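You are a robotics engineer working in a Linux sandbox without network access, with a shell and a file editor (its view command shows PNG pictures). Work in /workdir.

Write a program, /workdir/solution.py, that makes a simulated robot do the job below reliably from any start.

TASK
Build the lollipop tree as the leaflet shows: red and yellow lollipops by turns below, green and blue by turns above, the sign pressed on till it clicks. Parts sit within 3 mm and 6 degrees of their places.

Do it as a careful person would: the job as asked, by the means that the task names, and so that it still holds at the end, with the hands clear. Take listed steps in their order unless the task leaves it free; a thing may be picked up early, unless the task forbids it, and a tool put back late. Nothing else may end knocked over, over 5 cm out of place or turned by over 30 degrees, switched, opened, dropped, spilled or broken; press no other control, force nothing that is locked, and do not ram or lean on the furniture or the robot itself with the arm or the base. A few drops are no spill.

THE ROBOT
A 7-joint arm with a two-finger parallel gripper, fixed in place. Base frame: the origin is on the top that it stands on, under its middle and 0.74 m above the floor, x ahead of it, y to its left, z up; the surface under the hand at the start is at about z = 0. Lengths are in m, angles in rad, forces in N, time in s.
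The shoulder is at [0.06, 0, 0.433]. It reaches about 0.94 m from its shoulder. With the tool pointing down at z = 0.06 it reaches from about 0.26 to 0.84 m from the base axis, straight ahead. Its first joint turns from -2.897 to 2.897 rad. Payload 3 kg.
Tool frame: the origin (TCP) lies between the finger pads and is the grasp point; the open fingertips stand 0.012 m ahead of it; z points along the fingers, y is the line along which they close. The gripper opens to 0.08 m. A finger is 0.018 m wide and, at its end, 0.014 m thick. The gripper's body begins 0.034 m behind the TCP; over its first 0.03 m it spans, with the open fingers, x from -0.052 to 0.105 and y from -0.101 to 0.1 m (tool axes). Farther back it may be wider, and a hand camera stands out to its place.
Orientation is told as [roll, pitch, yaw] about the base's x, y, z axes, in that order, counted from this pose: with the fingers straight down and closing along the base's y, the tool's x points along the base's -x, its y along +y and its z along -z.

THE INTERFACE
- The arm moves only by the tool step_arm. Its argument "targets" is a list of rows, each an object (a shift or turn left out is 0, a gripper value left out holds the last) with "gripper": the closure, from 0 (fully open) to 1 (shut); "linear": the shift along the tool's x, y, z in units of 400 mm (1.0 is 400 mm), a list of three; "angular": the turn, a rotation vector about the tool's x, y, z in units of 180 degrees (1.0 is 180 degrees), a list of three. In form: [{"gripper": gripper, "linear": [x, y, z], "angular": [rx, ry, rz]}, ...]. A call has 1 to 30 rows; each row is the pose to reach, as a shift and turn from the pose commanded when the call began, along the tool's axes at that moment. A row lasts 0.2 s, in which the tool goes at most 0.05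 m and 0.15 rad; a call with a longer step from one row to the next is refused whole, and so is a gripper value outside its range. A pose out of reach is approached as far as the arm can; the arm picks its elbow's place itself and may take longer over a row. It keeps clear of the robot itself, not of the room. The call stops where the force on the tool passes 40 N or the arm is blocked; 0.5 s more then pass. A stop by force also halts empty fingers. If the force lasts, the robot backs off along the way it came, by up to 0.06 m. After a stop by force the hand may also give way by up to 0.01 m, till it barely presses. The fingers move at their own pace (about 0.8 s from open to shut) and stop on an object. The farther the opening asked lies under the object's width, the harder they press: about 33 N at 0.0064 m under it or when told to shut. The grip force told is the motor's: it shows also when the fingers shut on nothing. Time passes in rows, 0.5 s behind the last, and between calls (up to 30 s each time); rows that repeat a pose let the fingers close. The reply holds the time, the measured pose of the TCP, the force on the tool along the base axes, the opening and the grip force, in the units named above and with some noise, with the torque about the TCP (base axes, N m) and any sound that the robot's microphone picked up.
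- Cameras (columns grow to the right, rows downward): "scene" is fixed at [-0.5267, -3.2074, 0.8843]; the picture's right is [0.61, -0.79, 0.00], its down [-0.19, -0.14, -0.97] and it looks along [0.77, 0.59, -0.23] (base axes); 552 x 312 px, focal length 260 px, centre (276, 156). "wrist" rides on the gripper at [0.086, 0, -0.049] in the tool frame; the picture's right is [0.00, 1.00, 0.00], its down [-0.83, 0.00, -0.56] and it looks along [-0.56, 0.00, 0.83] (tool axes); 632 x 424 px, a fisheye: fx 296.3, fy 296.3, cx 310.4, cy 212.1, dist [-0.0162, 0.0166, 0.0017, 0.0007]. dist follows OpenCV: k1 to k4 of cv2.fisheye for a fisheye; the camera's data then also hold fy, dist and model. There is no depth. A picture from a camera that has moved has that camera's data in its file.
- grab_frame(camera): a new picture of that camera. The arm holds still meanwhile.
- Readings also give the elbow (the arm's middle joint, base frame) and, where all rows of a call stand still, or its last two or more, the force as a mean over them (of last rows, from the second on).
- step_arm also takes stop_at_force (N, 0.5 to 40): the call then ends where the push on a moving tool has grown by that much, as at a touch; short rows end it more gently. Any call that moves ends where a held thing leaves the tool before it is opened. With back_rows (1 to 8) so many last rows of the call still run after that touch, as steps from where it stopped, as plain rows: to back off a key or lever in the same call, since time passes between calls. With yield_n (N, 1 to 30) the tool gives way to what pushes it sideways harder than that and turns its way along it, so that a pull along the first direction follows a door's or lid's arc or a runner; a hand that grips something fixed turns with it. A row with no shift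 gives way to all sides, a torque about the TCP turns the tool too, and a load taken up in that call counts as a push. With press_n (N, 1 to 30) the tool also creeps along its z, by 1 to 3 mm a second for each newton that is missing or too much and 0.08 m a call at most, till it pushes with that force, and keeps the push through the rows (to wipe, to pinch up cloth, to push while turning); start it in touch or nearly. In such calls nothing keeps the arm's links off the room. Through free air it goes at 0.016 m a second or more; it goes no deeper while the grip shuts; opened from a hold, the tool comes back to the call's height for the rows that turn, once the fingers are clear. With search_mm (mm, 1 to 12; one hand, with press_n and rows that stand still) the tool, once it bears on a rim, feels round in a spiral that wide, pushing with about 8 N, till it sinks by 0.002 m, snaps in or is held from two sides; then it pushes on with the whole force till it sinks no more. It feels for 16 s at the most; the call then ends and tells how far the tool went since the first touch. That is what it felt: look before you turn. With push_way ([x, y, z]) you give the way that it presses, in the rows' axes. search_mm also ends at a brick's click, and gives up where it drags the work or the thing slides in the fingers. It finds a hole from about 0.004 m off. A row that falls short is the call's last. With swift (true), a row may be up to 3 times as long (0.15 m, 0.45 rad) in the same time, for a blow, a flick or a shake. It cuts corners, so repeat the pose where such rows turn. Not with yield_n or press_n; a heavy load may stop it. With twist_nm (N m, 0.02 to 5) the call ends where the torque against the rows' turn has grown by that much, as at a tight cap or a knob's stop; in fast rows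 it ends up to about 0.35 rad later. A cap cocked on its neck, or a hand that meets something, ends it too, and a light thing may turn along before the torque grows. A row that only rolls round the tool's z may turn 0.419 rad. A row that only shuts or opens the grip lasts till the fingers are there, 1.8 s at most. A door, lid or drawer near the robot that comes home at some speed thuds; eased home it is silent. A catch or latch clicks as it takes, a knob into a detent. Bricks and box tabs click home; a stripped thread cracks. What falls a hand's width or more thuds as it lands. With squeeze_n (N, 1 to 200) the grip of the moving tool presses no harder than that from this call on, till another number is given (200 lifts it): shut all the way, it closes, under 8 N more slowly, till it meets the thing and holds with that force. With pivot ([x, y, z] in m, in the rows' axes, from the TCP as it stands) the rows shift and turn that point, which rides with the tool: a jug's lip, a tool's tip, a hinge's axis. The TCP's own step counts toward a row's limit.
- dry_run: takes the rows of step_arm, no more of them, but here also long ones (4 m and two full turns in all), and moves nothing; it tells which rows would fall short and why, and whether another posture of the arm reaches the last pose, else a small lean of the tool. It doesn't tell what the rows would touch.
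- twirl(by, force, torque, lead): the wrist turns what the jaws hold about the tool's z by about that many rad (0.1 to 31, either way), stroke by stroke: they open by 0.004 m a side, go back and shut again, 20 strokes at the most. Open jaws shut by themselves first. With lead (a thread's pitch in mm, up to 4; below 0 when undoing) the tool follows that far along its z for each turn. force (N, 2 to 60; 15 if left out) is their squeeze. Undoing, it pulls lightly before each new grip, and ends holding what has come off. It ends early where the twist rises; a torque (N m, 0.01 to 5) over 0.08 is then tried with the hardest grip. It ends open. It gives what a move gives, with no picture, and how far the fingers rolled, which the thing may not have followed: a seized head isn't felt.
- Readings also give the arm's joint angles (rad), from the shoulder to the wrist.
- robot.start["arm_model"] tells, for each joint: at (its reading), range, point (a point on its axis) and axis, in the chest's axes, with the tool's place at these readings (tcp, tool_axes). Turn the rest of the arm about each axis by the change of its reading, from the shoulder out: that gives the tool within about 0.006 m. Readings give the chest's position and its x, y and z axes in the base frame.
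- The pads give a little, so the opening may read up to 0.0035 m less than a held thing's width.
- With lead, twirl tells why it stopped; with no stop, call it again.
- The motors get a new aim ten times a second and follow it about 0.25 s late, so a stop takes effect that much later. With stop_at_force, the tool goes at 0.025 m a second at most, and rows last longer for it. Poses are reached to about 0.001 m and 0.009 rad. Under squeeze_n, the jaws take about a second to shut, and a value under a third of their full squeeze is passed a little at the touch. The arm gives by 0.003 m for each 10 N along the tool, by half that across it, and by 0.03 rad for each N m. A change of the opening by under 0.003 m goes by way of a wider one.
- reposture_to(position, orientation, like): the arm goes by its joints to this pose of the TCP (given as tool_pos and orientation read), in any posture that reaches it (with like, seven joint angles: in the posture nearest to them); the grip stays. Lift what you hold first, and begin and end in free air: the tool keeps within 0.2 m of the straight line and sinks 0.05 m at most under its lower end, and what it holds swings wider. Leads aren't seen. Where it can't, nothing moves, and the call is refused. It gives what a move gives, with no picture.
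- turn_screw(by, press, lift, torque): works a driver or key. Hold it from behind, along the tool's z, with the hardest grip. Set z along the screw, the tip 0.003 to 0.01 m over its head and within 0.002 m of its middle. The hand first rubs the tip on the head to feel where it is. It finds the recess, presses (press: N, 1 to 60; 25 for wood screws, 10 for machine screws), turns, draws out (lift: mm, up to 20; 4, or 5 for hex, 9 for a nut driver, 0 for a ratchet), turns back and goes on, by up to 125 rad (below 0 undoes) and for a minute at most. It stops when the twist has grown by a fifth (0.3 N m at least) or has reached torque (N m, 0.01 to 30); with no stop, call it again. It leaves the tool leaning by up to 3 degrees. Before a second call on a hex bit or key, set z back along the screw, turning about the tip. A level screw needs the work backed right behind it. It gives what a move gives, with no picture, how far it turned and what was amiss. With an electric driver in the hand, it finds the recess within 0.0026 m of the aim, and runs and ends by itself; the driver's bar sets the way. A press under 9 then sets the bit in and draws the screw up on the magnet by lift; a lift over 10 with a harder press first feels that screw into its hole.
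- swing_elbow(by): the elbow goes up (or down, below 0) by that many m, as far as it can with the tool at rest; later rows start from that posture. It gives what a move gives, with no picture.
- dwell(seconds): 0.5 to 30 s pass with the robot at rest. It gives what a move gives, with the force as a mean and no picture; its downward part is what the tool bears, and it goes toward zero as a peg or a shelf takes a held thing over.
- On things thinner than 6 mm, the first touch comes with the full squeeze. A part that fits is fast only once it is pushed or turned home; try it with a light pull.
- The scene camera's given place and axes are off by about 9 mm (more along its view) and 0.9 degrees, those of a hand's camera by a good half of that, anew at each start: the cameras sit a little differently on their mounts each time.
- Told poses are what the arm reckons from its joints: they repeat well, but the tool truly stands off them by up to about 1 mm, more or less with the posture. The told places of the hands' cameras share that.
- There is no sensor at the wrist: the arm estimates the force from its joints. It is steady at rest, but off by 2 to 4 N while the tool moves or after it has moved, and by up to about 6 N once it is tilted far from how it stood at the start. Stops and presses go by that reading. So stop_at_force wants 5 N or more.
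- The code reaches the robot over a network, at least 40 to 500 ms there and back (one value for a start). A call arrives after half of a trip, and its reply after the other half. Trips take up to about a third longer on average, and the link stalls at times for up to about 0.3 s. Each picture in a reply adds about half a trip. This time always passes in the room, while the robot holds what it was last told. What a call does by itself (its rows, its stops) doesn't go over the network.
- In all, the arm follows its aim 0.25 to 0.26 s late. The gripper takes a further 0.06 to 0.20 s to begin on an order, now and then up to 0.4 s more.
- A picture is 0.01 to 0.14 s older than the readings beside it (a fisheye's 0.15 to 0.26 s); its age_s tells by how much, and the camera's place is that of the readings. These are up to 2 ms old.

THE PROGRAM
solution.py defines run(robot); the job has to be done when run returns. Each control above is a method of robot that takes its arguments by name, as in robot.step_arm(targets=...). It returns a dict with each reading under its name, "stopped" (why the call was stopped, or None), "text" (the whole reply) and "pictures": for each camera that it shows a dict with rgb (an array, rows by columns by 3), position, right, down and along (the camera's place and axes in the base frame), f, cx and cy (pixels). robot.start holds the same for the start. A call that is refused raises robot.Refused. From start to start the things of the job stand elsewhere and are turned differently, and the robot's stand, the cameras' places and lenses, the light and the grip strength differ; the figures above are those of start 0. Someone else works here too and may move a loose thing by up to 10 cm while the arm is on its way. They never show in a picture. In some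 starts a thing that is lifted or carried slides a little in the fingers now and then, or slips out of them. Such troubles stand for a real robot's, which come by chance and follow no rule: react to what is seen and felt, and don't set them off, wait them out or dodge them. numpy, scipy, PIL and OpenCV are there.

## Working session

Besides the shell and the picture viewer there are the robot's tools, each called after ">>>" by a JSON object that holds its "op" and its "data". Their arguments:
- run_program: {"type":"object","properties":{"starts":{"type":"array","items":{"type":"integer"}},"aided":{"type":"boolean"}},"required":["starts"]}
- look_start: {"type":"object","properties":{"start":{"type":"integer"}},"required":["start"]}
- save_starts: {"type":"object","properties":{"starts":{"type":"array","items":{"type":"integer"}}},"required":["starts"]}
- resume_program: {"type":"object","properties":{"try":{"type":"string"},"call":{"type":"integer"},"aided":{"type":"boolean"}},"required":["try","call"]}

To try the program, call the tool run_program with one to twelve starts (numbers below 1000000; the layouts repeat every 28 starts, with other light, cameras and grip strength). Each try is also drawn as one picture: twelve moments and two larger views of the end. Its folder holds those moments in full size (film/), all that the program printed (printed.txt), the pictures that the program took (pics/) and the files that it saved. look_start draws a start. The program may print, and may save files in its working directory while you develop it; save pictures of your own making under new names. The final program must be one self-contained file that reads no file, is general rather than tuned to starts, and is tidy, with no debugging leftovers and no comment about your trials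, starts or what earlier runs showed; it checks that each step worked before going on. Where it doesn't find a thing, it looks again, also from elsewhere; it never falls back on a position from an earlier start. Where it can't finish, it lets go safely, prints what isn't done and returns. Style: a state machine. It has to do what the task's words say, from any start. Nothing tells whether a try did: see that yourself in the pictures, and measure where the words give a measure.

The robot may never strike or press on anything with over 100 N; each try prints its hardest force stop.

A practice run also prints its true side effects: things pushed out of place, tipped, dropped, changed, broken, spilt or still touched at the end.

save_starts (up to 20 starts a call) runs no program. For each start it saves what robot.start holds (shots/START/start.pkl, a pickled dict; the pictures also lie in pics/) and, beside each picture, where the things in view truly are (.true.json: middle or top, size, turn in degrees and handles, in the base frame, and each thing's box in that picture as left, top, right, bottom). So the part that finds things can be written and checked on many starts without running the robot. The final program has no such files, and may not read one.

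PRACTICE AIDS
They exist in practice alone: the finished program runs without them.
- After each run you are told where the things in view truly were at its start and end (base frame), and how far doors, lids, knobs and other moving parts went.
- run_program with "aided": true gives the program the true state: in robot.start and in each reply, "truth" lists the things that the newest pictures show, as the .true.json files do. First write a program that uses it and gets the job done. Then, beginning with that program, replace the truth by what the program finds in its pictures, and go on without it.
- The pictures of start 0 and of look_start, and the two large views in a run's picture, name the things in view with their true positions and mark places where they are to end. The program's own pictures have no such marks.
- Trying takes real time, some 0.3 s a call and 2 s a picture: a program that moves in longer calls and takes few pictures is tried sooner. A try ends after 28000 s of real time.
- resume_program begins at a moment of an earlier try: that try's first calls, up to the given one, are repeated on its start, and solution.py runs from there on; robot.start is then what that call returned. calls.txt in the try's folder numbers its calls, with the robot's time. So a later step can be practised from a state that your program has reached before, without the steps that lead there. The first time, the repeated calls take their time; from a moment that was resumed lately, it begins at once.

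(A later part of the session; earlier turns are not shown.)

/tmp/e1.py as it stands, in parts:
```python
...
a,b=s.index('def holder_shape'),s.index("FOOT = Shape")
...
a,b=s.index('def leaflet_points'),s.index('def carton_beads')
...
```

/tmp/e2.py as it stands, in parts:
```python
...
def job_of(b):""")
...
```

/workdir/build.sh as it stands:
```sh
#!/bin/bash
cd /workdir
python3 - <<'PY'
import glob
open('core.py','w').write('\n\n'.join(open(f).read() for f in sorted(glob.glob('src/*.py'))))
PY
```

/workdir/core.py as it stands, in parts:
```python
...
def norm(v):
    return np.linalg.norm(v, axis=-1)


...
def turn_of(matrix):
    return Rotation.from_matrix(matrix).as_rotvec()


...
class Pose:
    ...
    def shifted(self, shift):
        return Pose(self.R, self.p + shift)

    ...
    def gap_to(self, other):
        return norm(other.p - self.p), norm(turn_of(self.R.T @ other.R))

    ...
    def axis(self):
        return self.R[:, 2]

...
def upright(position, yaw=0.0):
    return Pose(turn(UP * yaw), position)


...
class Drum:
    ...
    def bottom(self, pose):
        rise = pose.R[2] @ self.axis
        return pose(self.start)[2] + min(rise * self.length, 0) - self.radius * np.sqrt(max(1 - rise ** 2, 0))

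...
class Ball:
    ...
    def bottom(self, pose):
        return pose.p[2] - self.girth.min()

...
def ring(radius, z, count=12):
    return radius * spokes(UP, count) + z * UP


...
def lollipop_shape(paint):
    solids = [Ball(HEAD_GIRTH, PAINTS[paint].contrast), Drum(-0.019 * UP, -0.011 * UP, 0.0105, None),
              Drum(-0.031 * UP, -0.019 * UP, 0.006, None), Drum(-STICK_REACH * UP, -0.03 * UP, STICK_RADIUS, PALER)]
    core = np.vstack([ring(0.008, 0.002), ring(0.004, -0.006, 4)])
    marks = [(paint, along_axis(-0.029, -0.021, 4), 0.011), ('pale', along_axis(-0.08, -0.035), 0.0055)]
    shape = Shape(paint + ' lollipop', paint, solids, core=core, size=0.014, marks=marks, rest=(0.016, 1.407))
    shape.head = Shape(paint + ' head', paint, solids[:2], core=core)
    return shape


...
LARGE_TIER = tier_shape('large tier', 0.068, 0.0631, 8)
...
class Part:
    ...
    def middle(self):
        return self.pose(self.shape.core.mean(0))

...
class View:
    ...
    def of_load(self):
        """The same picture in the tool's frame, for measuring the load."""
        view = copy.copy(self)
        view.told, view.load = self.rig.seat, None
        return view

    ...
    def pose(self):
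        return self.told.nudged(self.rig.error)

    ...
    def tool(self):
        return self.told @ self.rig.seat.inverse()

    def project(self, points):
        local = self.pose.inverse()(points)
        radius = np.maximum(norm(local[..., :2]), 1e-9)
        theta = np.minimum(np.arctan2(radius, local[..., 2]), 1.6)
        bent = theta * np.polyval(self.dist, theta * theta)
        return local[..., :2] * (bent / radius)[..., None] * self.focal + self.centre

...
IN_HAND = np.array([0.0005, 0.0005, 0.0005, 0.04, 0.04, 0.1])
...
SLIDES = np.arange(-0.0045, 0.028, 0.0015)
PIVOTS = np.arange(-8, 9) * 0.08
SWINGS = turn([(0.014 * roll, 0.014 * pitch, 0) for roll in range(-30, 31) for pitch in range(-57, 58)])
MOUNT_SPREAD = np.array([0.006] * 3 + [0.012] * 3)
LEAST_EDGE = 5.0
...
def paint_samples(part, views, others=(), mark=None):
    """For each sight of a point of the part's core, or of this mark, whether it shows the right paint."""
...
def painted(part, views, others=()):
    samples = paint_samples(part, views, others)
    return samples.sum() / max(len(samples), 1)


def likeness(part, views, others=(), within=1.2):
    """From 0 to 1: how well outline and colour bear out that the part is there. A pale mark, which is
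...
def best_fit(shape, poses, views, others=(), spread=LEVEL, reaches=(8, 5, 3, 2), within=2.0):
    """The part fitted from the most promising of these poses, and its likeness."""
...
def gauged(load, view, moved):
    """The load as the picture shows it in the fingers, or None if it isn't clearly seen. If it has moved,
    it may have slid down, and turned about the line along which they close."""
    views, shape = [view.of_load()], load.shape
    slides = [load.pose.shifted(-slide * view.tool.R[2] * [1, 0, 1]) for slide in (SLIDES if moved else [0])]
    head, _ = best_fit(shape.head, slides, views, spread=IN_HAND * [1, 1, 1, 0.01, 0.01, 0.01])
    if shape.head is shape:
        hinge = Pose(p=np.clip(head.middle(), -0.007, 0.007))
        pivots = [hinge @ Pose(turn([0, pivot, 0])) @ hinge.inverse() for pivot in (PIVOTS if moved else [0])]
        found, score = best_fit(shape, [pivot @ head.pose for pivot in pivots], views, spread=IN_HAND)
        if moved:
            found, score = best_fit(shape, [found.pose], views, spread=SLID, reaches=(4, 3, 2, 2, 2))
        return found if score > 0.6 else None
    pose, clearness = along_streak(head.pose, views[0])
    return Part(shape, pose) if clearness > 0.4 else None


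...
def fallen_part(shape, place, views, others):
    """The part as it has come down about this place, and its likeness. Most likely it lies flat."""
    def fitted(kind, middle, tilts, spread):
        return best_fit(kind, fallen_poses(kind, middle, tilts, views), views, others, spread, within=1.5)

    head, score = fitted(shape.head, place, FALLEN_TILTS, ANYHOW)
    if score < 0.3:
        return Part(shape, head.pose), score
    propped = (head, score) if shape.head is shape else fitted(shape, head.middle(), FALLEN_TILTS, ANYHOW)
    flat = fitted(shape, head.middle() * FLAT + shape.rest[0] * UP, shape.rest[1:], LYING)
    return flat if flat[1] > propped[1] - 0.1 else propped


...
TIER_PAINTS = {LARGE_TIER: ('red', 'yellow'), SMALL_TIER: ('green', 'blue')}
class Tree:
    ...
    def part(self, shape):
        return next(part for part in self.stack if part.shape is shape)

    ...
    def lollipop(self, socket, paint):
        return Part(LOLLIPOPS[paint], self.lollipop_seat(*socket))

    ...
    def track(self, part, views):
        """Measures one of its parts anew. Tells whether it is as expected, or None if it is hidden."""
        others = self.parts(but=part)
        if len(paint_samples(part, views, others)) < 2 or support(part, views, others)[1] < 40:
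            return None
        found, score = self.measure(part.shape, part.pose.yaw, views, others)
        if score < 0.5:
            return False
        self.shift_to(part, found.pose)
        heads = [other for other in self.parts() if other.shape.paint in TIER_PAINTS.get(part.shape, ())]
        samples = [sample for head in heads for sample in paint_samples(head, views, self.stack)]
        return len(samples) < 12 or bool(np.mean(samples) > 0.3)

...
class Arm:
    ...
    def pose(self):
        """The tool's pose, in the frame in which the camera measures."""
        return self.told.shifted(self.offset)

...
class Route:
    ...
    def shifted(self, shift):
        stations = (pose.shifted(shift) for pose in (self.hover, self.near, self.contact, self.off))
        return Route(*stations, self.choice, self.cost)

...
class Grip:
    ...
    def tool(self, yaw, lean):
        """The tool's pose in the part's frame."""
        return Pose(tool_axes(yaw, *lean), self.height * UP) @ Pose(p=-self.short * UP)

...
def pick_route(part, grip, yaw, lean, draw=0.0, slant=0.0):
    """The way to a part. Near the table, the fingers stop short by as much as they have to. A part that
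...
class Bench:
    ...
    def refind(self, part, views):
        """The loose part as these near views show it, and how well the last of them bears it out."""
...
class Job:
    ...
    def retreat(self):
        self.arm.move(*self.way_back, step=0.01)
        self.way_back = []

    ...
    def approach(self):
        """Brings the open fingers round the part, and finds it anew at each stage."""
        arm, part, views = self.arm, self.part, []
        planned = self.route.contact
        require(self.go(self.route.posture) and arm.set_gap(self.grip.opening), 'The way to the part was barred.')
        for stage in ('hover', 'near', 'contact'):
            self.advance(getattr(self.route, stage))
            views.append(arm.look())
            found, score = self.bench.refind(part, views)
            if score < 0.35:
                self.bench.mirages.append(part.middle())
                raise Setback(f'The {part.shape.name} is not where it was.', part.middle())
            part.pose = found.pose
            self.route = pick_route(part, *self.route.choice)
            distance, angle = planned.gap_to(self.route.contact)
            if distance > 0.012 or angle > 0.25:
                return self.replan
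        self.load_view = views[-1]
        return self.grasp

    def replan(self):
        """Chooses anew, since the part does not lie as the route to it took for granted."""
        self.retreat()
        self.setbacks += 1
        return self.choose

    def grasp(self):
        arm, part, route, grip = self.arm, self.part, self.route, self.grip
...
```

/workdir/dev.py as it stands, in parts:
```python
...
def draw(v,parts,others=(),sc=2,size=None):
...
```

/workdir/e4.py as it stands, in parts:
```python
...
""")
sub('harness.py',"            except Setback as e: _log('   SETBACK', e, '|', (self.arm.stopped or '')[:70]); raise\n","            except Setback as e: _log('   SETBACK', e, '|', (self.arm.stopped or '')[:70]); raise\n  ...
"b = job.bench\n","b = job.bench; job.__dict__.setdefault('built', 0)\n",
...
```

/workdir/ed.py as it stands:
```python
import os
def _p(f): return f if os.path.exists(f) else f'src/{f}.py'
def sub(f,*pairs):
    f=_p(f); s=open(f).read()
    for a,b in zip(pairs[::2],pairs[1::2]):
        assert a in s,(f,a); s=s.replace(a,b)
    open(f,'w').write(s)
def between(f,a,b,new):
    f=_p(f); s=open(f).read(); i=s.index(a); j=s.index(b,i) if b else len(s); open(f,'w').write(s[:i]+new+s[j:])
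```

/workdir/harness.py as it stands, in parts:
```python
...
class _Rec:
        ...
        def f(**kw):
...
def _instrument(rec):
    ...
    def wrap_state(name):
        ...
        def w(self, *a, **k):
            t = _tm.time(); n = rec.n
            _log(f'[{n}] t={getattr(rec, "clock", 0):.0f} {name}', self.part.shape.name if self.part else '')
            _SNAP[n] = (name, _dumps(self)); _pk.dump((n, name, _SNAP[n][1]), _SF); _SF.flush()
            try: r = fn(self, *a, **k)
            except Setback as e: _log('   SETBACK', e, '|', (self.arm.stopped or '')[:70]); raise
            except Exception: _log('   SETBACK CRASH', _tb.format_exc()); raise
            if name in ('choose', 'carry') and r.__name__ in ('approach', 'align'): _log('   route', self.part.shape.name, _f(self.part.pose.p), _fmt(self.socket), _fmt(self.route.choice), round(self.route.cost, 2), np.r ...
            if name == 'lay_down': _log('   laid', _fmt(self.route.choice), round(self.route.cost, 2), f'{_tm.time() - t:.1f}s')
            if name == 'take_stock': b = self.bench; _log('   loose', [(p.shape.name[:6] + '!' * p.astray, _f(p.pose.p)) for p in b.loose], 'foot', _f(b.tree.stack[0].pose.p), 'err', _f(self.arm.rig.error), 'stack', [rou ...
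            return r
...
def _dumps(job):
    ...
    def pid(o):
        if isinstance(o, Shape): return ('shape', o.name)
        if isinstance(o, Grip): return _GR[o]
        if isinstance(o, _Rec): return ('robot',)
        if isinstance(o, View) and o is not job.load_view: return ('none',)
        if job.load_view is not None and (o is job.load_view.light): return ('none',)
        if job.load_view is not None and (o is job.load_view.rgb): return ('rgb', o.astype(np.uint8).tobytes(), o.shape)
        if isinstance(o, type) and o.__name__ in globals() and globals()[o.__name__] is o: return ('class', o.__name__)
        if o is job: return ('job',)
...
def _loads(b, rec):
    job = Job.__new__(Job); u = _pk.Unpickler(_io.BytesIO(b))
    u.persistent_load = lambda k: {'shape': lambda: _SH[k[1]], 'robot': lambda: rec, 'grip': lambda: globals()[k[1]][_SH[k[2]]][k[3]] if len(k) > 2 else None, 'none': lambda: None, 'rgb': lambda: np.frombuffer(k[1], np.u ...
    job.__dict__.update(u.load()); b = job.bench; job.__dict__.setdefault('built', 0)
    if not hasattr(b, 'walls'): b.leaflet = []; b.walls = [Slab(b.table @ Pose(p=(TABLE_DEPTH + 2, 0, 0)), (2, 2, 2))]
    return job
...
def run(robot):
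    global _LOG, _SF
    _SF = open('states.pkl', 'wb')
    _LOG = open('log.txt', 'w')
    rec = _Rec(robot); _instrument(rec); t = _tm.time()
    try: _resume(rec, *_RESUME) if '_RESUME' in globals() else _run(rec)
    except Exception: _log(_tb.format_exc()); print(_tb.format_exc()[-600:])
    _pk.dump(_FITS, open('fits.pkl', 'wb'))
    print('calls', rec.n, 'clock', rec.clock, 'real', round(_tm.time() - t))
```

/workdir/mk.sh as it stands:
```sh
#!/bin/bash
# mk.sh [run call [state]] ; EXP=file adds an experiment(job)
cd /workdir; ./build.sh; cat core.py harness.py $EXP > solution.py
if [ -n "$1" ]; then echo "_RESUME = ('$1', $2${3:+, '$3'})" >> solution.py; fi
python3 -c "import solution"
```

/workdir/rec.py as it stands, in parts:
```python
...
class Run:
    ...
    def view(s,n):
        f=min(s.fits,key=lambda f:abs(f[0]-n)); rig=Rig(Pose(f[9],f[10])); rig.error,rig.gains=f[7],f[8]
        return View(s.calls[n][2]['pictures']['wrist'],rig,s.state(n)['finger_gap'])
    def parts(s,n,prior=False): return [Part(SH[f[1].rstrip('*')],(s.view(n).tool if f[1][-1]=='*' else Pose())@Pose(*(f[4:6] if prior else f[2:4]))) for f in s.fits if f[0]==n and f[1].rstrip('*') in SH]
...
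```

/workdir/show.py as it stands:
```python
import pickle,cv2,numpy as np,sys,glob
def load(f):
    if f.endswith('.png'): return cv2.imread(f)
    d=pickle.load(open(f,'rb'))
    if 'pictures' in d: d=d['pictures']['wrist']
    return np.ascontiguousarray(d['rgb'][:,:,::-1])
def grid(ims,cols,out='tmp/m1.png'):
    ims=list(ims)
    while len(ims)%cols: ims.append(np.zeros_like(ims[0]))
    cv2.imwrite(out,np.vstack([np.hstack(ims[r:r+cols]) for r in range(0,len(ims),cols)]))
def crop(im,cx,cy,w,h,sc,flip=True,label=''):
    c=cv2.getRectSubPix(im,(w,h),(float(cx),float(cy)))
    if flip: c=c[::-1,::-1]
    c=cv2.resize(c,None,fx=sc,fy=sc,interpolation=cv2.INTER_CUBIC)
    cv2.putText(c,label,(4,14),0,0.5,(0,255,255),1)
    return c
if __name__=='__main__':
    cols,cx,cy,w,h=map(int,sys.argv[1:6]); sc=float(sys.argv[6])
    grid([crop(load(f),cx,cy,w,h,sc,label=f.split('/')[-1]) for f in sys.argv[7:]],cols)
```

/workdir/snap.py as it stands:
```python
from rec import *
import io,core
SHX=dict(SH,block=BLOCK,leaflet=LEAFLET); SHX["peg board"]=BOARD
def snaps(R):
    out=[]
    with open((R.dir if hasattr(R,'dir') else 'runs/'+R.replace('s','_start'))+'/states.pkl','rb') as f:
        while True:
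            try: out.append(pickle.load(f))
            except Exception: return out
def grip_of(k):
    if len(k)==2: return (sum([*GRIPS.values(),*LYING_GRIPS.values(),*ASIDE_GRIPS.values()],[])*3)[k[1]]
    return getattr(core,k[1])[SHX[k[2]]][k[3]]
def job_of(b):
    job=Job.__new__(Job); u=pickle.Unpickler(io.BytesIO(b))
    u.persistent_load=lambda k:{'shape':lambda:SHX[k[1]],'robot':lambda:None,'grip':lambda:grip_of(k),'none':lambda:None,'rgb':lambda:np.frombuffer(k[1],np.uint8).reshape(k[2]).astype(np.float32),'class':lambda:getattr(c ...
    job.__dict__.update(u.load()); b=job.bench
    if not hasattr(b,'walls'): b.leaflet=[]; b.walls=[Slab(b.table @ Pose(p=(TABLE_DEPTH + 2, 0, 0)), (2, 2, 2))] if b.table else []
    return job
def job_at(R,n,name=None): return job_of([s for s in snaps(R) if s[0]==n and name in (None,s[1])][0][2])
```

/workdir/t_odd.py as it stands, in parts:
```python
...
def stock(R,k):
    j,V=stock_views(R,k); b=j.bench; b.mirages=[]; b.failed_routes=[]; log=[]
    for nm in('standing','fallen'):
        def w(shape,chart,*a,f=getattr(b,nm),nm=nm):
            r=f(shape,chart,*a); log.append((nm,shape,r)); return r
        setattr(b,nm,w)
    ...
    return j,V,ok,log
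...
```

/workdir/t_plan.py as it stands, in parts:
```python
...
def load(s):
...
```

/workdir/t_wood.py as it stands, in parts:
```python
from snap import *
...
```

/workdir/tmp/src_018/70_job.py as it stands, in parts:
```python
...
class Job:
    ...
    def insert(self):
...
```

```bash
cd /workdir && python3 - <<'EOF'
from ed import *
sub('harness.py',"_SNAP[n] = (name, _dumps(self)); _pk.dump((n, name, _SNAP[n][1]), _SF); _SF.flush()","_pk.dump((n, name, _dumps(self)), _SF); _SF.flush()",
"if job.load_view is not None and (o is job.load_view.light): return ('none',)","if job.load_view is not None and (o is job.load_view.light): return ('none',)\n        if job.load_view is not None and (o is job.load_view.masks): return ('dict',)",
"'none': lambda: None,","'none': lambda: None, 'dict': dict,",".reshape(k[2]).astype(np.float32)",".reshape(k[2])",
"'real', round(_tm.time() - t))","'real', round(_tm.time() - t), 'MB', __import__('resource').getrusage(0).ru_maxrss >> 10)")
sub('snap.py',"'none':lambda:None,","'none':lambda:None,'dict':dict,",".reshape(k[2]).astype(np.float32)",".reshape(k[2])")
EOF
sed -n 24,75p runs/029_start68/log.txt | cut -c1-150; sed -n 880,975p runs/029_start68/log.txt | grep -v travel | cut -c1-170
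```

```text
   fit@42 large tier x1 score 0.99 shift [-0.1, 0.1, 0.4] turn [0.1, -0.0, -0.1]
   fit@44 large tier x1 score 0.99 shift [-0.1, -0.1, -0.1] turn [0.0, 0.0, -0.0]
[44] t=100 grasp large tier
[47] t=107 gauge large tier
   fit@48 held large tier x1 score 0.99 shift [-0.0, 0.9, 0.0] turn [0.0, 0.0, -0.1]
   has_moved False
   fit@48 held large tier x1 score 0.99 shift [-0.0, 0.9, 0.0] turn [0.0, 0.0, -0.1]
   fit@48 held large tier x1 score 0.99 shift [-0.0, -0.0, -0.0] turn [0.0, 0.0, -0.0]
   gauged [-0.0, 0.9, 0.0]
[48] t=107 carry large tier
   travel [0.16, 0.27, 0.26, 0.26]
   REFUSED reposture_to it found no way there; nothing moved
   REFUSED reposture_to it found no way there; nothing moved
   route large tier [257.8, 59.3, 0.2]  5.24 0.03 [ 0.16 -0.13 -0.    2.72  0.    0.55 -2.12] 12.9s
[55] t=120 align large tier
   fit@57 held large tier x1 score 0.41 shift [0.4, 0.0, -0.0] turn [-0.4, 0.3, 1.7]
   has_moved True
   SETBACK The large tier has slid in the fingers. | 
[57] t=121 recover large tier
[58] t=123 gauge large tier
   fit@59 held large tier x1 score 0.42 shift [0.5, -0.1, -0.1] turn [-0.4, 0.0, 1.6]
   has_moved True
   fit@59 held large tier x22 score 0.35 shift [-0.8, 0.5, 13.6] turn [-0.0, -0.0, -0.0]
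   fit@59 held large tier x17 score 0.47 shift [19.5, 1.3, 1.3] turn [4.0, -32.4, -0.1]
   fit@59 held large tier x1 score 0.47 shift [0.1, -0.0, -0.1] turn [0.1, -0.0, -0.0]
   gauged None
   travel [0.26, 0.26, 0.21, 0.19]
   fit@63 held large tier x1 score 0.45 shift [0.3, -0.1, 0.1] turn [-0.6, 0.3, 1.0]
   has_moved True
   fit@63 held large tier x22 score 0.40 shift [0.3, 0.2, 4.6] turn [-0.0, 0.0, 0.0]
   fit@63 held large tier x17 score 0.43 shift [15.0, -0.7, 4.6] turn [4.4, -38.5, -0.2]
   fit@63 held large tier x1 score 0.42 shift [-0.0, 0.0, 0.0] turn [-0.0, 0.0, 0.0]
   gauged None
   travel [0.19, 0.27, 0.27, 0.19]
   fit@69 held large tier x1 score 0.36 shift [-0.5, 0.9, 0.5] turn [-0.1, 1.7, -0.5]
   has_moved True
   fit@69 held large tier x22 score 0.31 shift [-0.4, 1.6, 12.4] turn [-0.0, -0.0, -0.0]
   fit@69 held large tier x17 score 0.35 shift [17.0, 0.5, 5.0] turn [11.3, -28.6, -1.6]
   fit@69 held large tier x1 score 0.37 shift [0.1, 0.1, -0.3] turn [-0.1, -0.2, -0.0]
   gauged None
   travel [0.19, 0.19, 0.19, 0.19]
   fit@73 held large tier x1 score 0.36 shift [0.2, -0.0, 0.2] turn [-0.5, 0.9, 0.3]
   has_moved True
   fit@73 held large tier x22 score 0.37 shift [-0.2, 0.6, 8.8] turn [-0.0, -0.0, -0.0]
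   fit@73 held large tier x17 score 0.35 shift [16.7, 0.1, 3.7] turn [7.8, -33.2, 1.5]
   fit@73 held large tier x1 score 0.34 shift [0.0, -0.3, -0.5] turn [0.7, 0.4, -0.2]
   gauged None
   travel [0.19, 0.19, 0.19, 0.19]
   fit@76 held large tier x1 score 0.38 shift [0.3, 0.0, 0.2] turn [-0.4, 0.7, -0.5]
   has_moved True
   fit@76 held large tier x22 score 0.36 shift [0.5, 0.0, 4.6] turn [-0.0, 0.0, -0.0]
   fit@76 held large tier x17 score 0.38 shift [14.4, 0.0, 4.9] turn [6.2, -35.4, -0.3]
[858] t=1995 take_stock blue lollipop
   loose [('red lo', [135.3, 245.9, 89.0]), ('blue l', [682.4, 179.4, 89.0]), ('blue l!', [639.4, -25.3, 16.0]), ('green ', [241.2, 258.6, 89.0]), ('green ', [723.8, 123.
[858] t=1995 choose blue lollipop
   route red lollipop [135.3, 245.9, 89.0] (large tier 7.0) ( 4.71 (0.4 0.0) 0.0 0.0) 1.2 [ 1.33 -0.11 -0.02  2.87 -0.14  0.78 -3.27] 9.0s
[858] t=1995 approach red lollipop
   fit@864 red head x1 score 0.82 shift [-1.0, 0.7, -0.0] turn [0.0, -0.0, 0.0]
   fit@866 red head x1 score 0.88 shift [0.5, 0.5, 0.1] turn [0.0, 0.0, -0.2]
   fit@868 red head x1 score 0.86 shift [-0.1, 0.2, 0.3] turn [0.0, 0.0, 0.1]
[868] t=2049 grasp red lollipop
[871] t=2056 gauge red lollipop
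   has_moved False
   fit@872 held red head x1 score 0.85 shift [-0.3, 0.4, -0.3] turn [0.0, 0.0, -0.0]
   along_streak 0.56
   gauged [-16.2, 4.9, 4.4]
   has_moved False
   fit@878 held red head x1 score 0.55 shift [-0.1, 0.2, -0.2] turn [0.0, 0.0, -0.0]
   along_streak 0.07
   gauged None
   has_moved False
   fit@884 held red head x1 score 0.79 shift [-0.0, 0.3, -0.3] turn [0.0, 0.0, -0.0]
   along_streak 0.86
   gauged [-0.0, 0.3, -0.3]
[884] t=2084 carry red lollipop
   route red lollipop [134.7, 247.3, 89.3] (large tier 7.0) 4.71 0.0 [-0.    0.64  0.03  1.78  0.15  1.45 -2.98] 2.5s
[885] t=2088 align red lollipop
   has_moved False
   fit@887 large tier x1 score 0.90 shift [1.0, -0.6, -0.3] turn [0.7, 0.4, -0.1]
   has_moved False
   fit@889 large tier x1 score 0.85 shift [-0.3, 0.1, -0.6] turn [0.8, 0.6, -0.0]
   has_moved False
   fit@891 large tier x1 score 0.80 shift [0.4, 0.0, -0.4] turn [0.8, 0.6, -0.0]
   fit@891 large tier x4 score 0.80 shift [0.4, 0.0, -0.4] turn [0.7, 0.7, 22.5]
[892] t=2099 plant red lollipop
   call 893 step_arm stopped: stopped in row 18: the force on the tool changed by as much  heard: None [-0.5, 1.7, 2.1]
   push -0.4
   fit@894 large tier x1 score 0.98 shift [-1.0, 0.4, -0.6] turn [2.0, 1.8, -0.1]
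   twist -2.2
[894] t=2103 release red lollipop
[896] t=2108 check red lollipop
   fit@897 large tier x1 score 0.84 shift [0.4, 0.0, -0.4] turn [0.9, 0.5, -0.0]
[897] t=2108 choose red lollipop
   route blue lollipop [639.4, -25.3, 16.0] (small tier 1.0) ( 4.71 (0.6 0.0) 0.0 0.0) 0.81 [-0.21  0.97  0.07  1.34  0.27  1.58  0.35] 6.4s
[897] t=2108 approach blue lollipop
   fit@904 blue lollipop x1 score 0.71 shift [0.2, 0.1, -0.0] turn [0.0, -0.0, 0.0]
   fit@904 blue head x1 score 0.76 shift [0.7, -0.3, -7.1] turn [-0.0, -0.0, -0.0]
   fit@904 blue lollipop x3 score 0.98 shift [1.3, -0.9, -5.9] turn [0.0, -0.8, 0.1]
   fit@904 blue lollipop x3 score 0.69 shift [-0.5, 0.4, -0.0] turn [-0.0, -1.1, 0.0]
[904] t=2129 replan blue lollipop
[905] t=2132 choose blue lollipop
   route blue lollipop [641.5, -26.6, 3.0] aside ( 1.57 (-1.55 0.0) 0.0 0.0) 0.05 [-0.1   0.58  0.05  1.93  0.25  1.09 -2.76] 4.2s
[905] t=2132 approach blue lollipop
   fit@912 blue lollipop x1 score 0.66 shift [-4.9, 3.1, -0.0] turn [-0.0, -0.7, -0.0]
   fit@912 blue head x1 score 0.00 shift [0.0, 0.0, 0.0] turn [0.0, 0.0, 0.0]
   SETBACK The blue lollipop is not where it was. | 
[912] t=2150 recover blue lollipop
[913] t=2152 survey blue lollipop
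[915] t=2154 search blue lollipop
[949] t=2211 take_stock blue lollipop
   loose [('blue l', [682.2, 179.5, 89.0]), ('blue l!', [639.2, -25.3, 16.0]), ('green ', [723.3, 123.8, 89.0]), ('green ', [241.1, 258.9, 89.0])] foot [453.5, 62.8, 0.0]
[949] t=2211 choose blue lollipop
   route blue lollipop [639.2, -25.3, 16.0] (small tier 1.0) ( 4.71 (0.6 0.0) 0.0 0.0) 0.81 [-0.21  0.97  0.07  1.34  0.27  1.58  0.35] 6.3s
[949] t=2211 approach blue lollipop
   fit@955 blue lollipop x1 score 0.63 shift [0.5, 0.1, -0.0] turn [-0.0, 0.0, 0.0]
   fit@955 blue head x1 score 0.76 shift [1.0, -0.3, -7.5] turn [-0.0, -0.0, -0.0]
   fit@955 blue lollipop x3 score 0.97 shift [1.2, -0.9, -5.8] turn [-4.7, -0.9, 0.1]
   fit@955 blue lollipop x3 score 0.60 shift [-0.5, 0.4, -0.0] turn [-0.0, -1.0, 0.0]
[955] t=2251 replan blue lollipop
```

```bash
cd /workdir && cat > tmp/v1.py <<'EOF'
import sys; sys.path.insert(0,'/workdir')
from rec import *
R=Run('029s68'); ims=[]
for n in (904,955):
    v=R.view(n); P=R.parts(n); print([(p.pose.p.round(4), p.pose.axis) for p in P], v.pose.p)
    x,y=v.project(P[0].pose([0,0,-0.03])); box=[int(x-70),int(y-80),140,160]
    for ps in ([],P[:1],P[1:2]):
        im=draw(v,ps,sc=3); x,y,w,h=[b*3 for b in box]; ims.append(np.ascontiguousarray(im[y:y+h,x:x+w]))
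show.grid(ims,3)
EOF
python3 tmp/v1.py
```

```text
[(array([ 0.64, -0.03,  0.02]), array([ 0.81, -0.56,  0.16])), (array([ 0.64, -0.03,  0.  ]), array([ 0.73, -0.5 , -0.46])), (array([ 0.64, -0.03,  0.02]), array([ 0.81, -0.56,  0.16]))] [ 0.62 -0.02  0.24]
[(array([ 0.64, -0.03,  0.02]), array([ 0.81, -0.56,  0.16])), (array([ 0.64, -0.03,  0.  ]), array([ 0.73, -0.51, -0.45])), (array([ 0.64, -0.03,  0.02]), array([ 0.81, -0.56,  0.16]))] [ 0.62 -0.01  0.24]
```

View /workdir/tmp/m1.png

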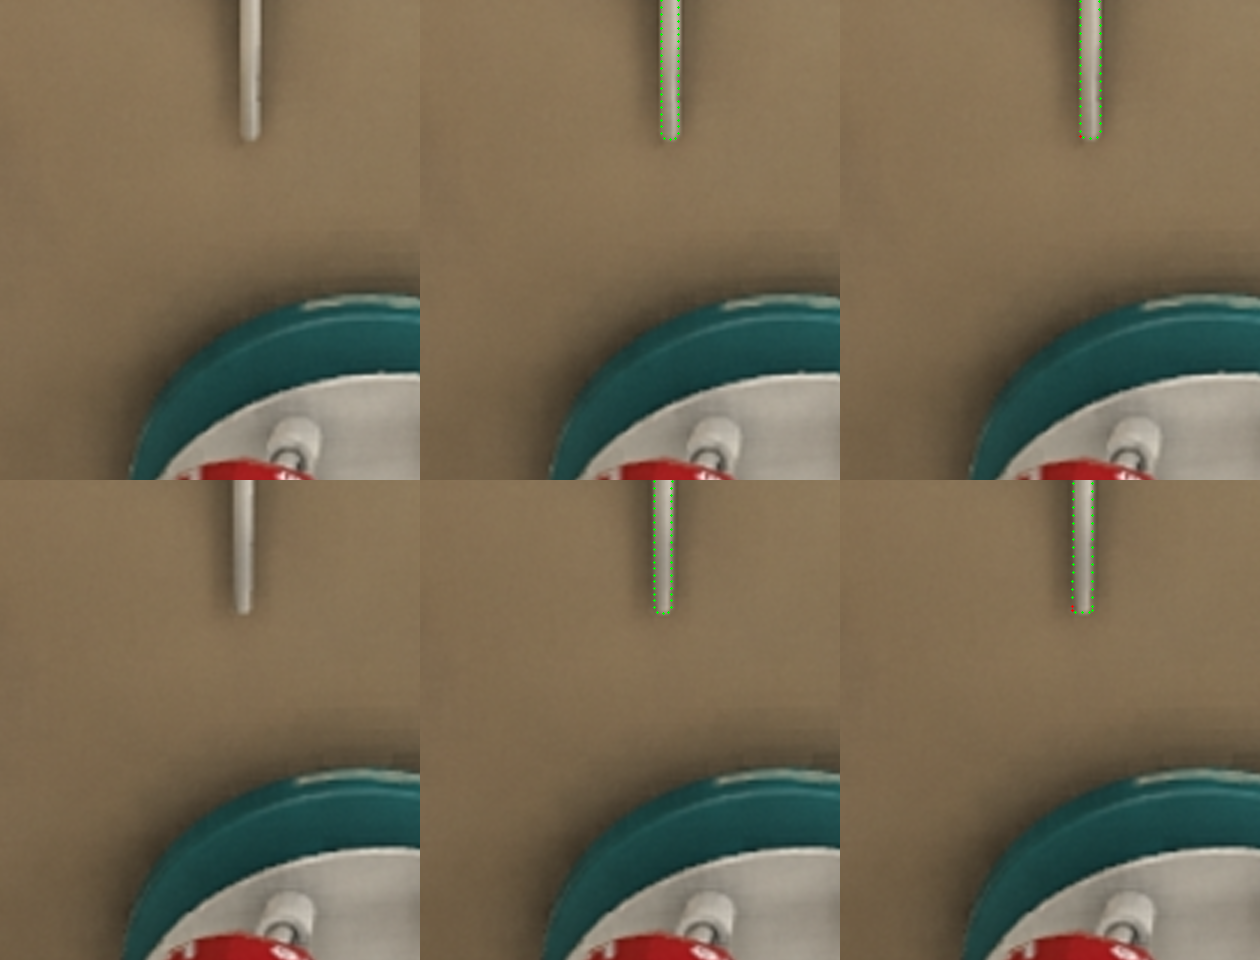

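```bash
cd /workdir && sed -i 's/box=\[int(x-70),int(y-80),140,160\]/box=[int(x-60),max(int(y-60),0),120,140]; print(x,y)/; s/for n in (904,955)/for n in (904,)/; s/im=draw(v,ps,sc=3); x,y,w,h=\[b\*3 for b in box\]/im=draw(v,ps,sc=3); print(im.shape); x,y,w,h=[b*3 for b in (250,0,130,200)]/' tmp/v1.py && python3 tmp/v1.py; grep -n "def draw" -A16 dev.py
```

```text
[(array([ 0.64, -0.03,  0.02]), array([ 0.81, -0.56,  0.16])), (array([ 0.64, -0.03,  0.  ]), array([ 0.73, -0.5 , -0.46])), (array([ 0.64, -0.03,  0.02]), array([ 0.81, -0.56,  0.16]))] [ 0.62 -0.02  0.24]
309.1112712273448 261.6071510227886
(1272, 1896, 3)
(1272, 1896, 3)
(1272, 1896, 3)
19:def draw(v,parts,others=(),sc=2,size=None):
20-    im=cv2.resize(v.rgb[:,:,::-1].astype(np.uint8),None,fx=sc,fy=sc,interpolation=cv2.INTER_CUBIC); allp=[]
21-    for p in parts:
22-        pts,n,_,_,off,s=match(v,p,2,[o for o in others if o is not p])
23-        for q,x,st in zip(v.project(pts),off,s):
24-            cv2.circle(im,tuple(np.round(q*sc+(sc-1)/2).astype(int)),1 if sc>2 else 0,(0,255,0) if abs(x)<1 and st>5 else (0,0,255) if st>5 else (255,0,255),-1); allp.append(q)
25-    if size:
26-        c=(np.max(allp,0)+np.min(allp,0))/2*sc if allp else v.centre*sc
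27-        return show.crop(im,c[0],c[1],size,size,1)
28-    return np.ascontiguousarray(im[::-1,::-1])
```

View /workdir/tmp/m1.png

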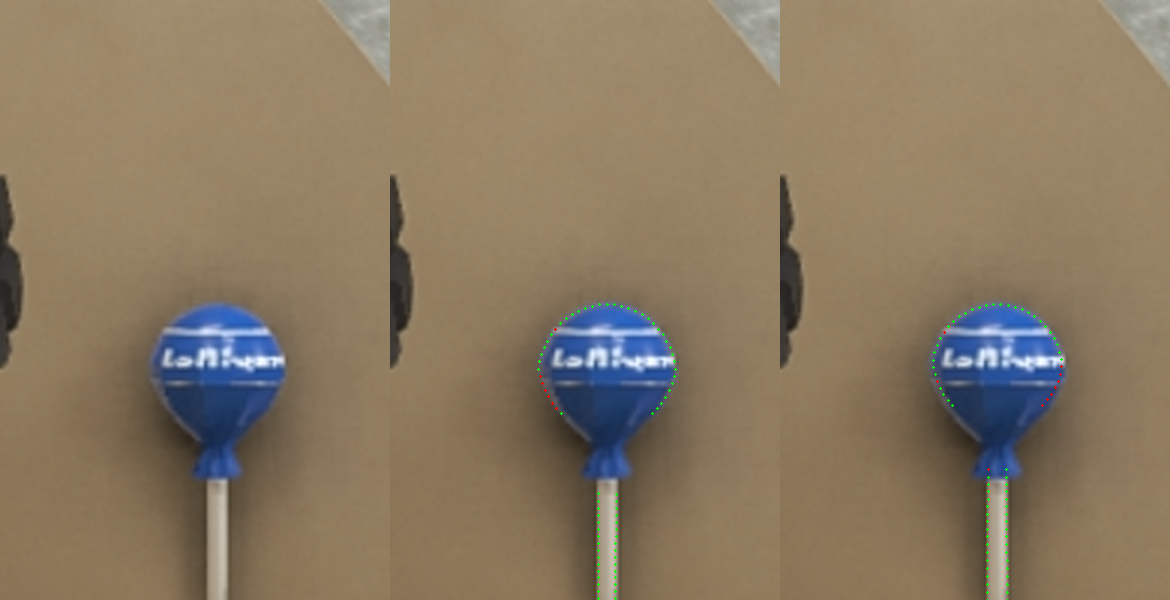

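```bash
cd /workdir && python3 - <<'EOF'
from ed import *
sub('26_kit',"core = np.vstack([ring(0.008, 0.002), ring(0.004, -0.006, 4)])","core = np.vstack([ring(0.008, 0, 6), ring(0.003, 0.009, 5), ring(0.003, -0.009, 5)])")
sub('40_find',"return flat if flat[1] > propped[1] - 0.1 else propped","return propped if propped[1] > flat[1] + 0.1 and propped[0].bottom() > -0.004 else flat")
sub('35_fit',"PIVOTS = np.arange(-8, 9) * 0.08\n","PIVOTS = np.arange(-8, 9) * 0.08\nTWISTS = np.arange(-8, 9) * 0.05\n",
'''    it may have slid down, and turned about the line along which they close."""
    views, shape = [view.of_load()], load.shape
    slides = [load.pose.shifted(-slide * view.tool.R[2] * [1, 0, 1]) for slide in (SLIDES if moved else [0])]
    head, _ = best_fit(shape.head, slides, views, spread=IN_HAND * [1, 1, 1, 0.01, 0.01, 0.01])
''','''    it may have slid down, and turned about the line along which they close or about its own axis."""
    views, shape = [view.of_load()], load.shape
    twists = [upright((0, 0, 0), twist) for twist in TWISTS if moved and shape in TIER_PAINTS]
    slides = [load.pose.shifted(-slide * view.tool.R[2] * [1, 0, 1]) for slide in (SLIDES if moved else [0])]
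    head, _ = best_fit(shape.head, slides + [load.pose @ twist for twist in twists], views,
                       spread=IN_HAND * [1, 1, 1, 0.01, 0.01, 0.01])
''',"""        found, score = best_fit(shape, [pivot @ head.pose for pivot in pivots], views, spread=IN_HAND)
""","""        poses = [pivot @ head.pose for pivot in pivots] + [head.pose @ twist for twist in twists]
        found, score = best_fit(shape, poses, views, spread=IN_HAND)
""")
sub('70_job',"""            self.route = pick_route(part, *self.route.choice)
            distance, angle = planned.gap_to(self.route.contact)
            if distance > 0.012 or angle > 0.25:
                return self.replan
""","""            route = pick_route(part, *self.route.choice)
            distance, angle = planned.gap_to(route.contact)
            if distance > 0.012 or angle > 0.25:
                return self.replan
            self.route = route
""","""        self.retreat()
        self.setbacks += 1
        return self.choose
""","""        self.retreat()
        self.bench.failed_routes.append(self.route)
        self.setbacks += 1
        return self.choose
""")
EOF
./build.sh; cat > tmp/v2.py <<'EOF'
import sys,time; sys.path.insert(0,'/workdir')
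from snap import *
R=Run('029s68'); j=job_at(R,58,'gauge'); load=j.arm.load
for n in (59,63,69,73,76):
    v=R.view(n); t=time.time(); f=gauged(load,v,True); print(n,f and ((f.pose.p-load.pose.p)*1000,np.degrees(turn_of(load.pose.R.T@f.pose.R)),likeness(f,[v.of_load()],within=2)),round(time.time()-t,1))
for n0,n in ((897,904),(949,955)):
    j=job_at(R,n0,'approach'); f,s=j.bench.refind(j.part,[R.view(n)]); print(n,f.pose.p*1000,s,likeness(f,[R.view(n)],within=2))
R=Run('029s67'); j=job_at(R,339,'align'); t=j.bench.tree
for n in (341,343):
    v=R.view(n); v.load=j.arm.load; print(t.track(t.part(LARGE_TIER),[v]),[(h.shape.paint,paint_samples(h,[v],t.stack).round(1).tolist()) for h in t.parts() if h.shape.paint in('red','yellow')])
EOF
python3 tmp/v2.py; python3 rec.py 029s67 2 1.0 - 341 343
```

```text
59 (array([0.23, 0.09, 0.2 ]), array([-0.3 ,  0.25, -5.95]), np.float64(0.9157260909291596)) 4.2
63 (array([0.17, 0.12, 0.17]), array([-0.31,  0.28, -6.23]), np.float64(0.9676301964899039)) 4.3
69 (array([0.07, 0.11, 0.32]), array([ -0.36,   0.67, -11.49]), np.float64(0.9245351572201053)) 4.5
73 (array([0.14, 0.09, 0.34]), array([ -0.4 ,   0.58, -11.57]), np.float64(0.9812996287438432)) 3.9
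76 (array([0.19, 0.09, 0.35]), array([ -0.3 ,   0.57, -11.58]), np.float64(0.8884387179625445)) 4.3
904 [639.68 -25.29  16.  ] 1.0 0.9583482215757799
955 [639.72 -25.19  16.  ] 0.9999999999999996 0.9687928488421511
True [('yellow', []), ('red', [1.0, 0.699999988079071, 1.0, 1.0, 1.0, 1.0, 1.0, 1.0, 1.0, 1.0, 1.0, 1.0, 1.0, 1.0, 1.0, 1.0]), ('yellow', [0.8999999761581421, 1.0, 1.0, 0.0, 0.0, 0.6000000238418579, 1.0, 1.0, 1.0, 1.0, 1.0, 0.0, 0.0, 0.0, 0.0, 0.0]), ('red', [1.0, 1.0, 1.0, 1.0, 1.0, 1.0, 1.0, 1.0, 1.0, 1.0]), ('red', [0.4000000059604645, 1.0, 0.0, 0.0, 1.0, 1.0, 1.0, 1.0, 1.0, 1.0, 1.0, 1.0, 1.0, 1.0, 1.0, 1.0])]
True [('yellow', []), ('red', []), ('yellow', [0.0, 0.0, 0.0, 0.0, 0.0, 0.0, 0.0, 0.0, 0.0, 0.0, 0.0, 0.0, 0.0, 0.0, 0.0, 0.0]), ('red', []), ('red', [1.0, 0.30000001192092896, 0.10000000149011612, 1.0, 1.0, 0.0, 0.699999988079071, 0.0, 0.4000000059604645, 0.10000000149011612, 0.10000000149011612, 1.0, 1.0, 1.0, 1.0, 1.0])]
```

View /workdir/tmp/m1.png

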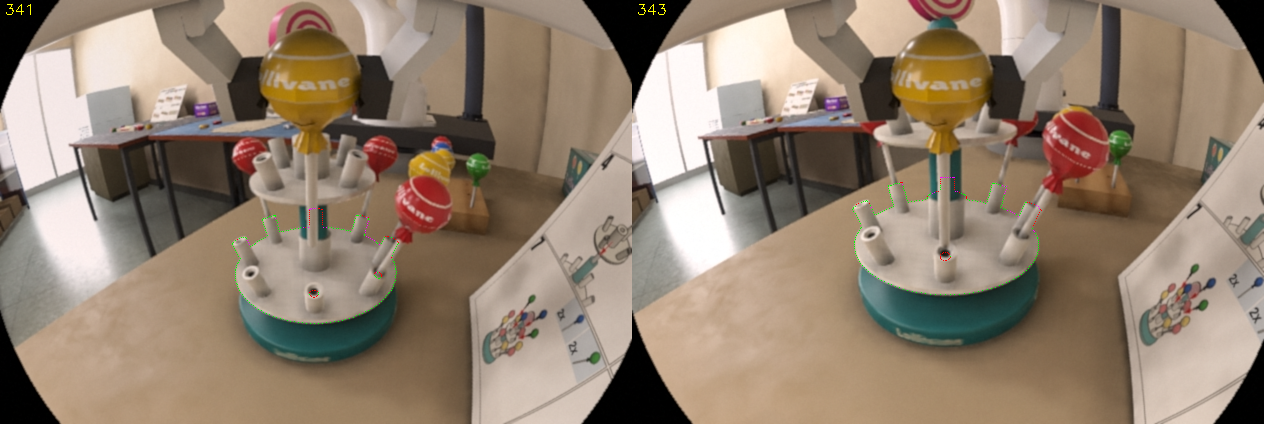

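```bash
cd /workdir && python3 - <<'EOF'
from ed import *
sub('45_tree',"""        heads = [other for other in self.parts() if other.shape.paint in TIER_PAINTS.get(part.shape, ())]
        samples = [sample for head in heads for sample in paint_samples(head, views, self.stack)]
""","""        parts = set(self.parts())
        heads = [other for other in parts if other.shape.paint in TIER_PAINTS.get(part.shape, ())]
        samples = [sample for head in heads for sample in paint_samples(head, views, parts - {head})]
""")
EOF
./build.sh; cat > t_reg.py <<'EOF'
from t_odd import *
for r in sys.argv[1:]:
    R=Run(r); S=snaps(R); idx=[i for i,s in enumerate(S) if s[1]=='take_stock']
    for k,i in enumerate(idx[:4]):
        if i+1>=len(S): continue
        old=job_of(S[i+1][2]).bench; j,V,ok,log=stock(R,k); b=j.bench
        d=[min([norm(p.middle()-q.middle()) for q in b.loose if q.shape is p.shape] or [9]) for p in old.loose]
        print(r,k,len(V),'loose',len(old.loose),len(b.loose),'maxd %.1f'%(1000*max(d or [0])),'filled same',old.tree.filled==b.tree.filled,len(b.tree.filled),'minpaint %.2f'%min([painted(p,V,b.tree.stack) for p in b.tree.parts()[len(b.tree.stack):]] or [1]),flush=True)
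    # per-step checks
    low=[]
    for i,s in enumerate(S):
        if s[1]=='check' and i+1<len(S):
            j=job_of(s[2])
            if j.socket:
                t=job_of(S[i+1][2]).bench.tree; low.append(round(float(painted(t.lollipop(j.socket,j.part.shape.paint),[R.view(S[i+1][0])],t.stack)),2))
    print(r,'check paint',low,flush=True)
EOF
(python3 t_reg.py 029s58 029s62 029s66 > tmp/a.txt 2>&1 &); python3 t_reg.py 029s67 029s75 029s80; cat tmp/a.txt
```

```text
029s67 0 9 loose 16 16 maxd 0.6 filled same True 0 minpaint 1.00
029s67 1 9 loose 6 6 maxd 0.2 filled same True 5 minpaint 0.77
029s67 2 9 loose 0 0 maxd 0.0 filled same True 12 minpaint 0.61
029s67 check paint [0.87, 1.0, 1.0, 0.75, 1.0, 0.79, 0.97, 0.88, 0.81, 0.75, 0.73, 0.8]
029s75 0 9 loose 16 16 maxd 0.4 filled same True 0 minpaint 1.00
029s75 1 9 loose 0 0 maxd 0.0 filled same True 12 minpaint 0.66
029s75 check paint [1.0, 1.0, 0.77, 1.0, 0.74, 1.0, 0.82, 0.95, 0.95, 0.85, 0.91, 0.81]
029s80 0 9 loose 16 16 maxd 0.5 filled same True 0 minpaint 1.00
029s80 1 9 loose 16 16 maxd 0.0 filled same True 0 minpaint 1.00
029s80 2 9 loose 0 0 maxd 0.0 filled same True 12 minpaint 0.69
029s80 check paint [0.91, 1.0, 1.0, 0.9, 1.0, 1.0, 0.89, 0.83, 0.94, 0.81, 0.82, 0.81]
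029s58 0 9 loose 16 16 maxd 0.3 filled same True 0 minpaint 1.00
029s58 1 9 loose 0 0 maxd 0.0 filled same True 12 minpaint 0.63
029s58 check paint [0.89, 1.0, 1.0, 0.98, 0.82, 0.75, 0.92, 0.96, 0.97, 0.83, 0.68]
029s62 0 9 loose 16 16 maxd 0.1 filled same True 0 minpaint 1.00
029s62 1 12 loose 5 5 maxd 0.0 filled same True 7 minpaint 0.83
029s62 2 9 loose 0 0 maxd 0.0 filled same True 12 minpaint 0.74
029s62 check paint [1.0, 1.0, 1.0, 0.94, 0.71, 1.0, 0.84, 0.86, 0.94, 0.94, 0.86, 0.93]
029s66 0 9 loose 16 16 maxd 0.9 filled same True 0 minpaint 1.00
029s66 1 12 loose 16 16 maxd 0.0 filled same True 0 minpaint 1.00
```

```bash
cd /workdir && sleep 45; cat tmp/a.txt | tail -2; pgrep -f t_reg; ./mk.sh && cp core.py core_030.py && rm -rf src_bak_030 && cp -r src src_bak_030; awk 'length>120' core.py | wc -l; df -h . | tail -1
```

```text
029s66 2 9 loose 0 0 maxd 0.0 filled same True 12 minpaint 0.59
029s66 check paint [1.0, 0.94, 0.85, 0.88, 0.87, 0.94, 0.89, 0.83, 1.0, 0.74, 0.88, 0.96]
0
/dev/vda        252G   22G   60G  27% /
```

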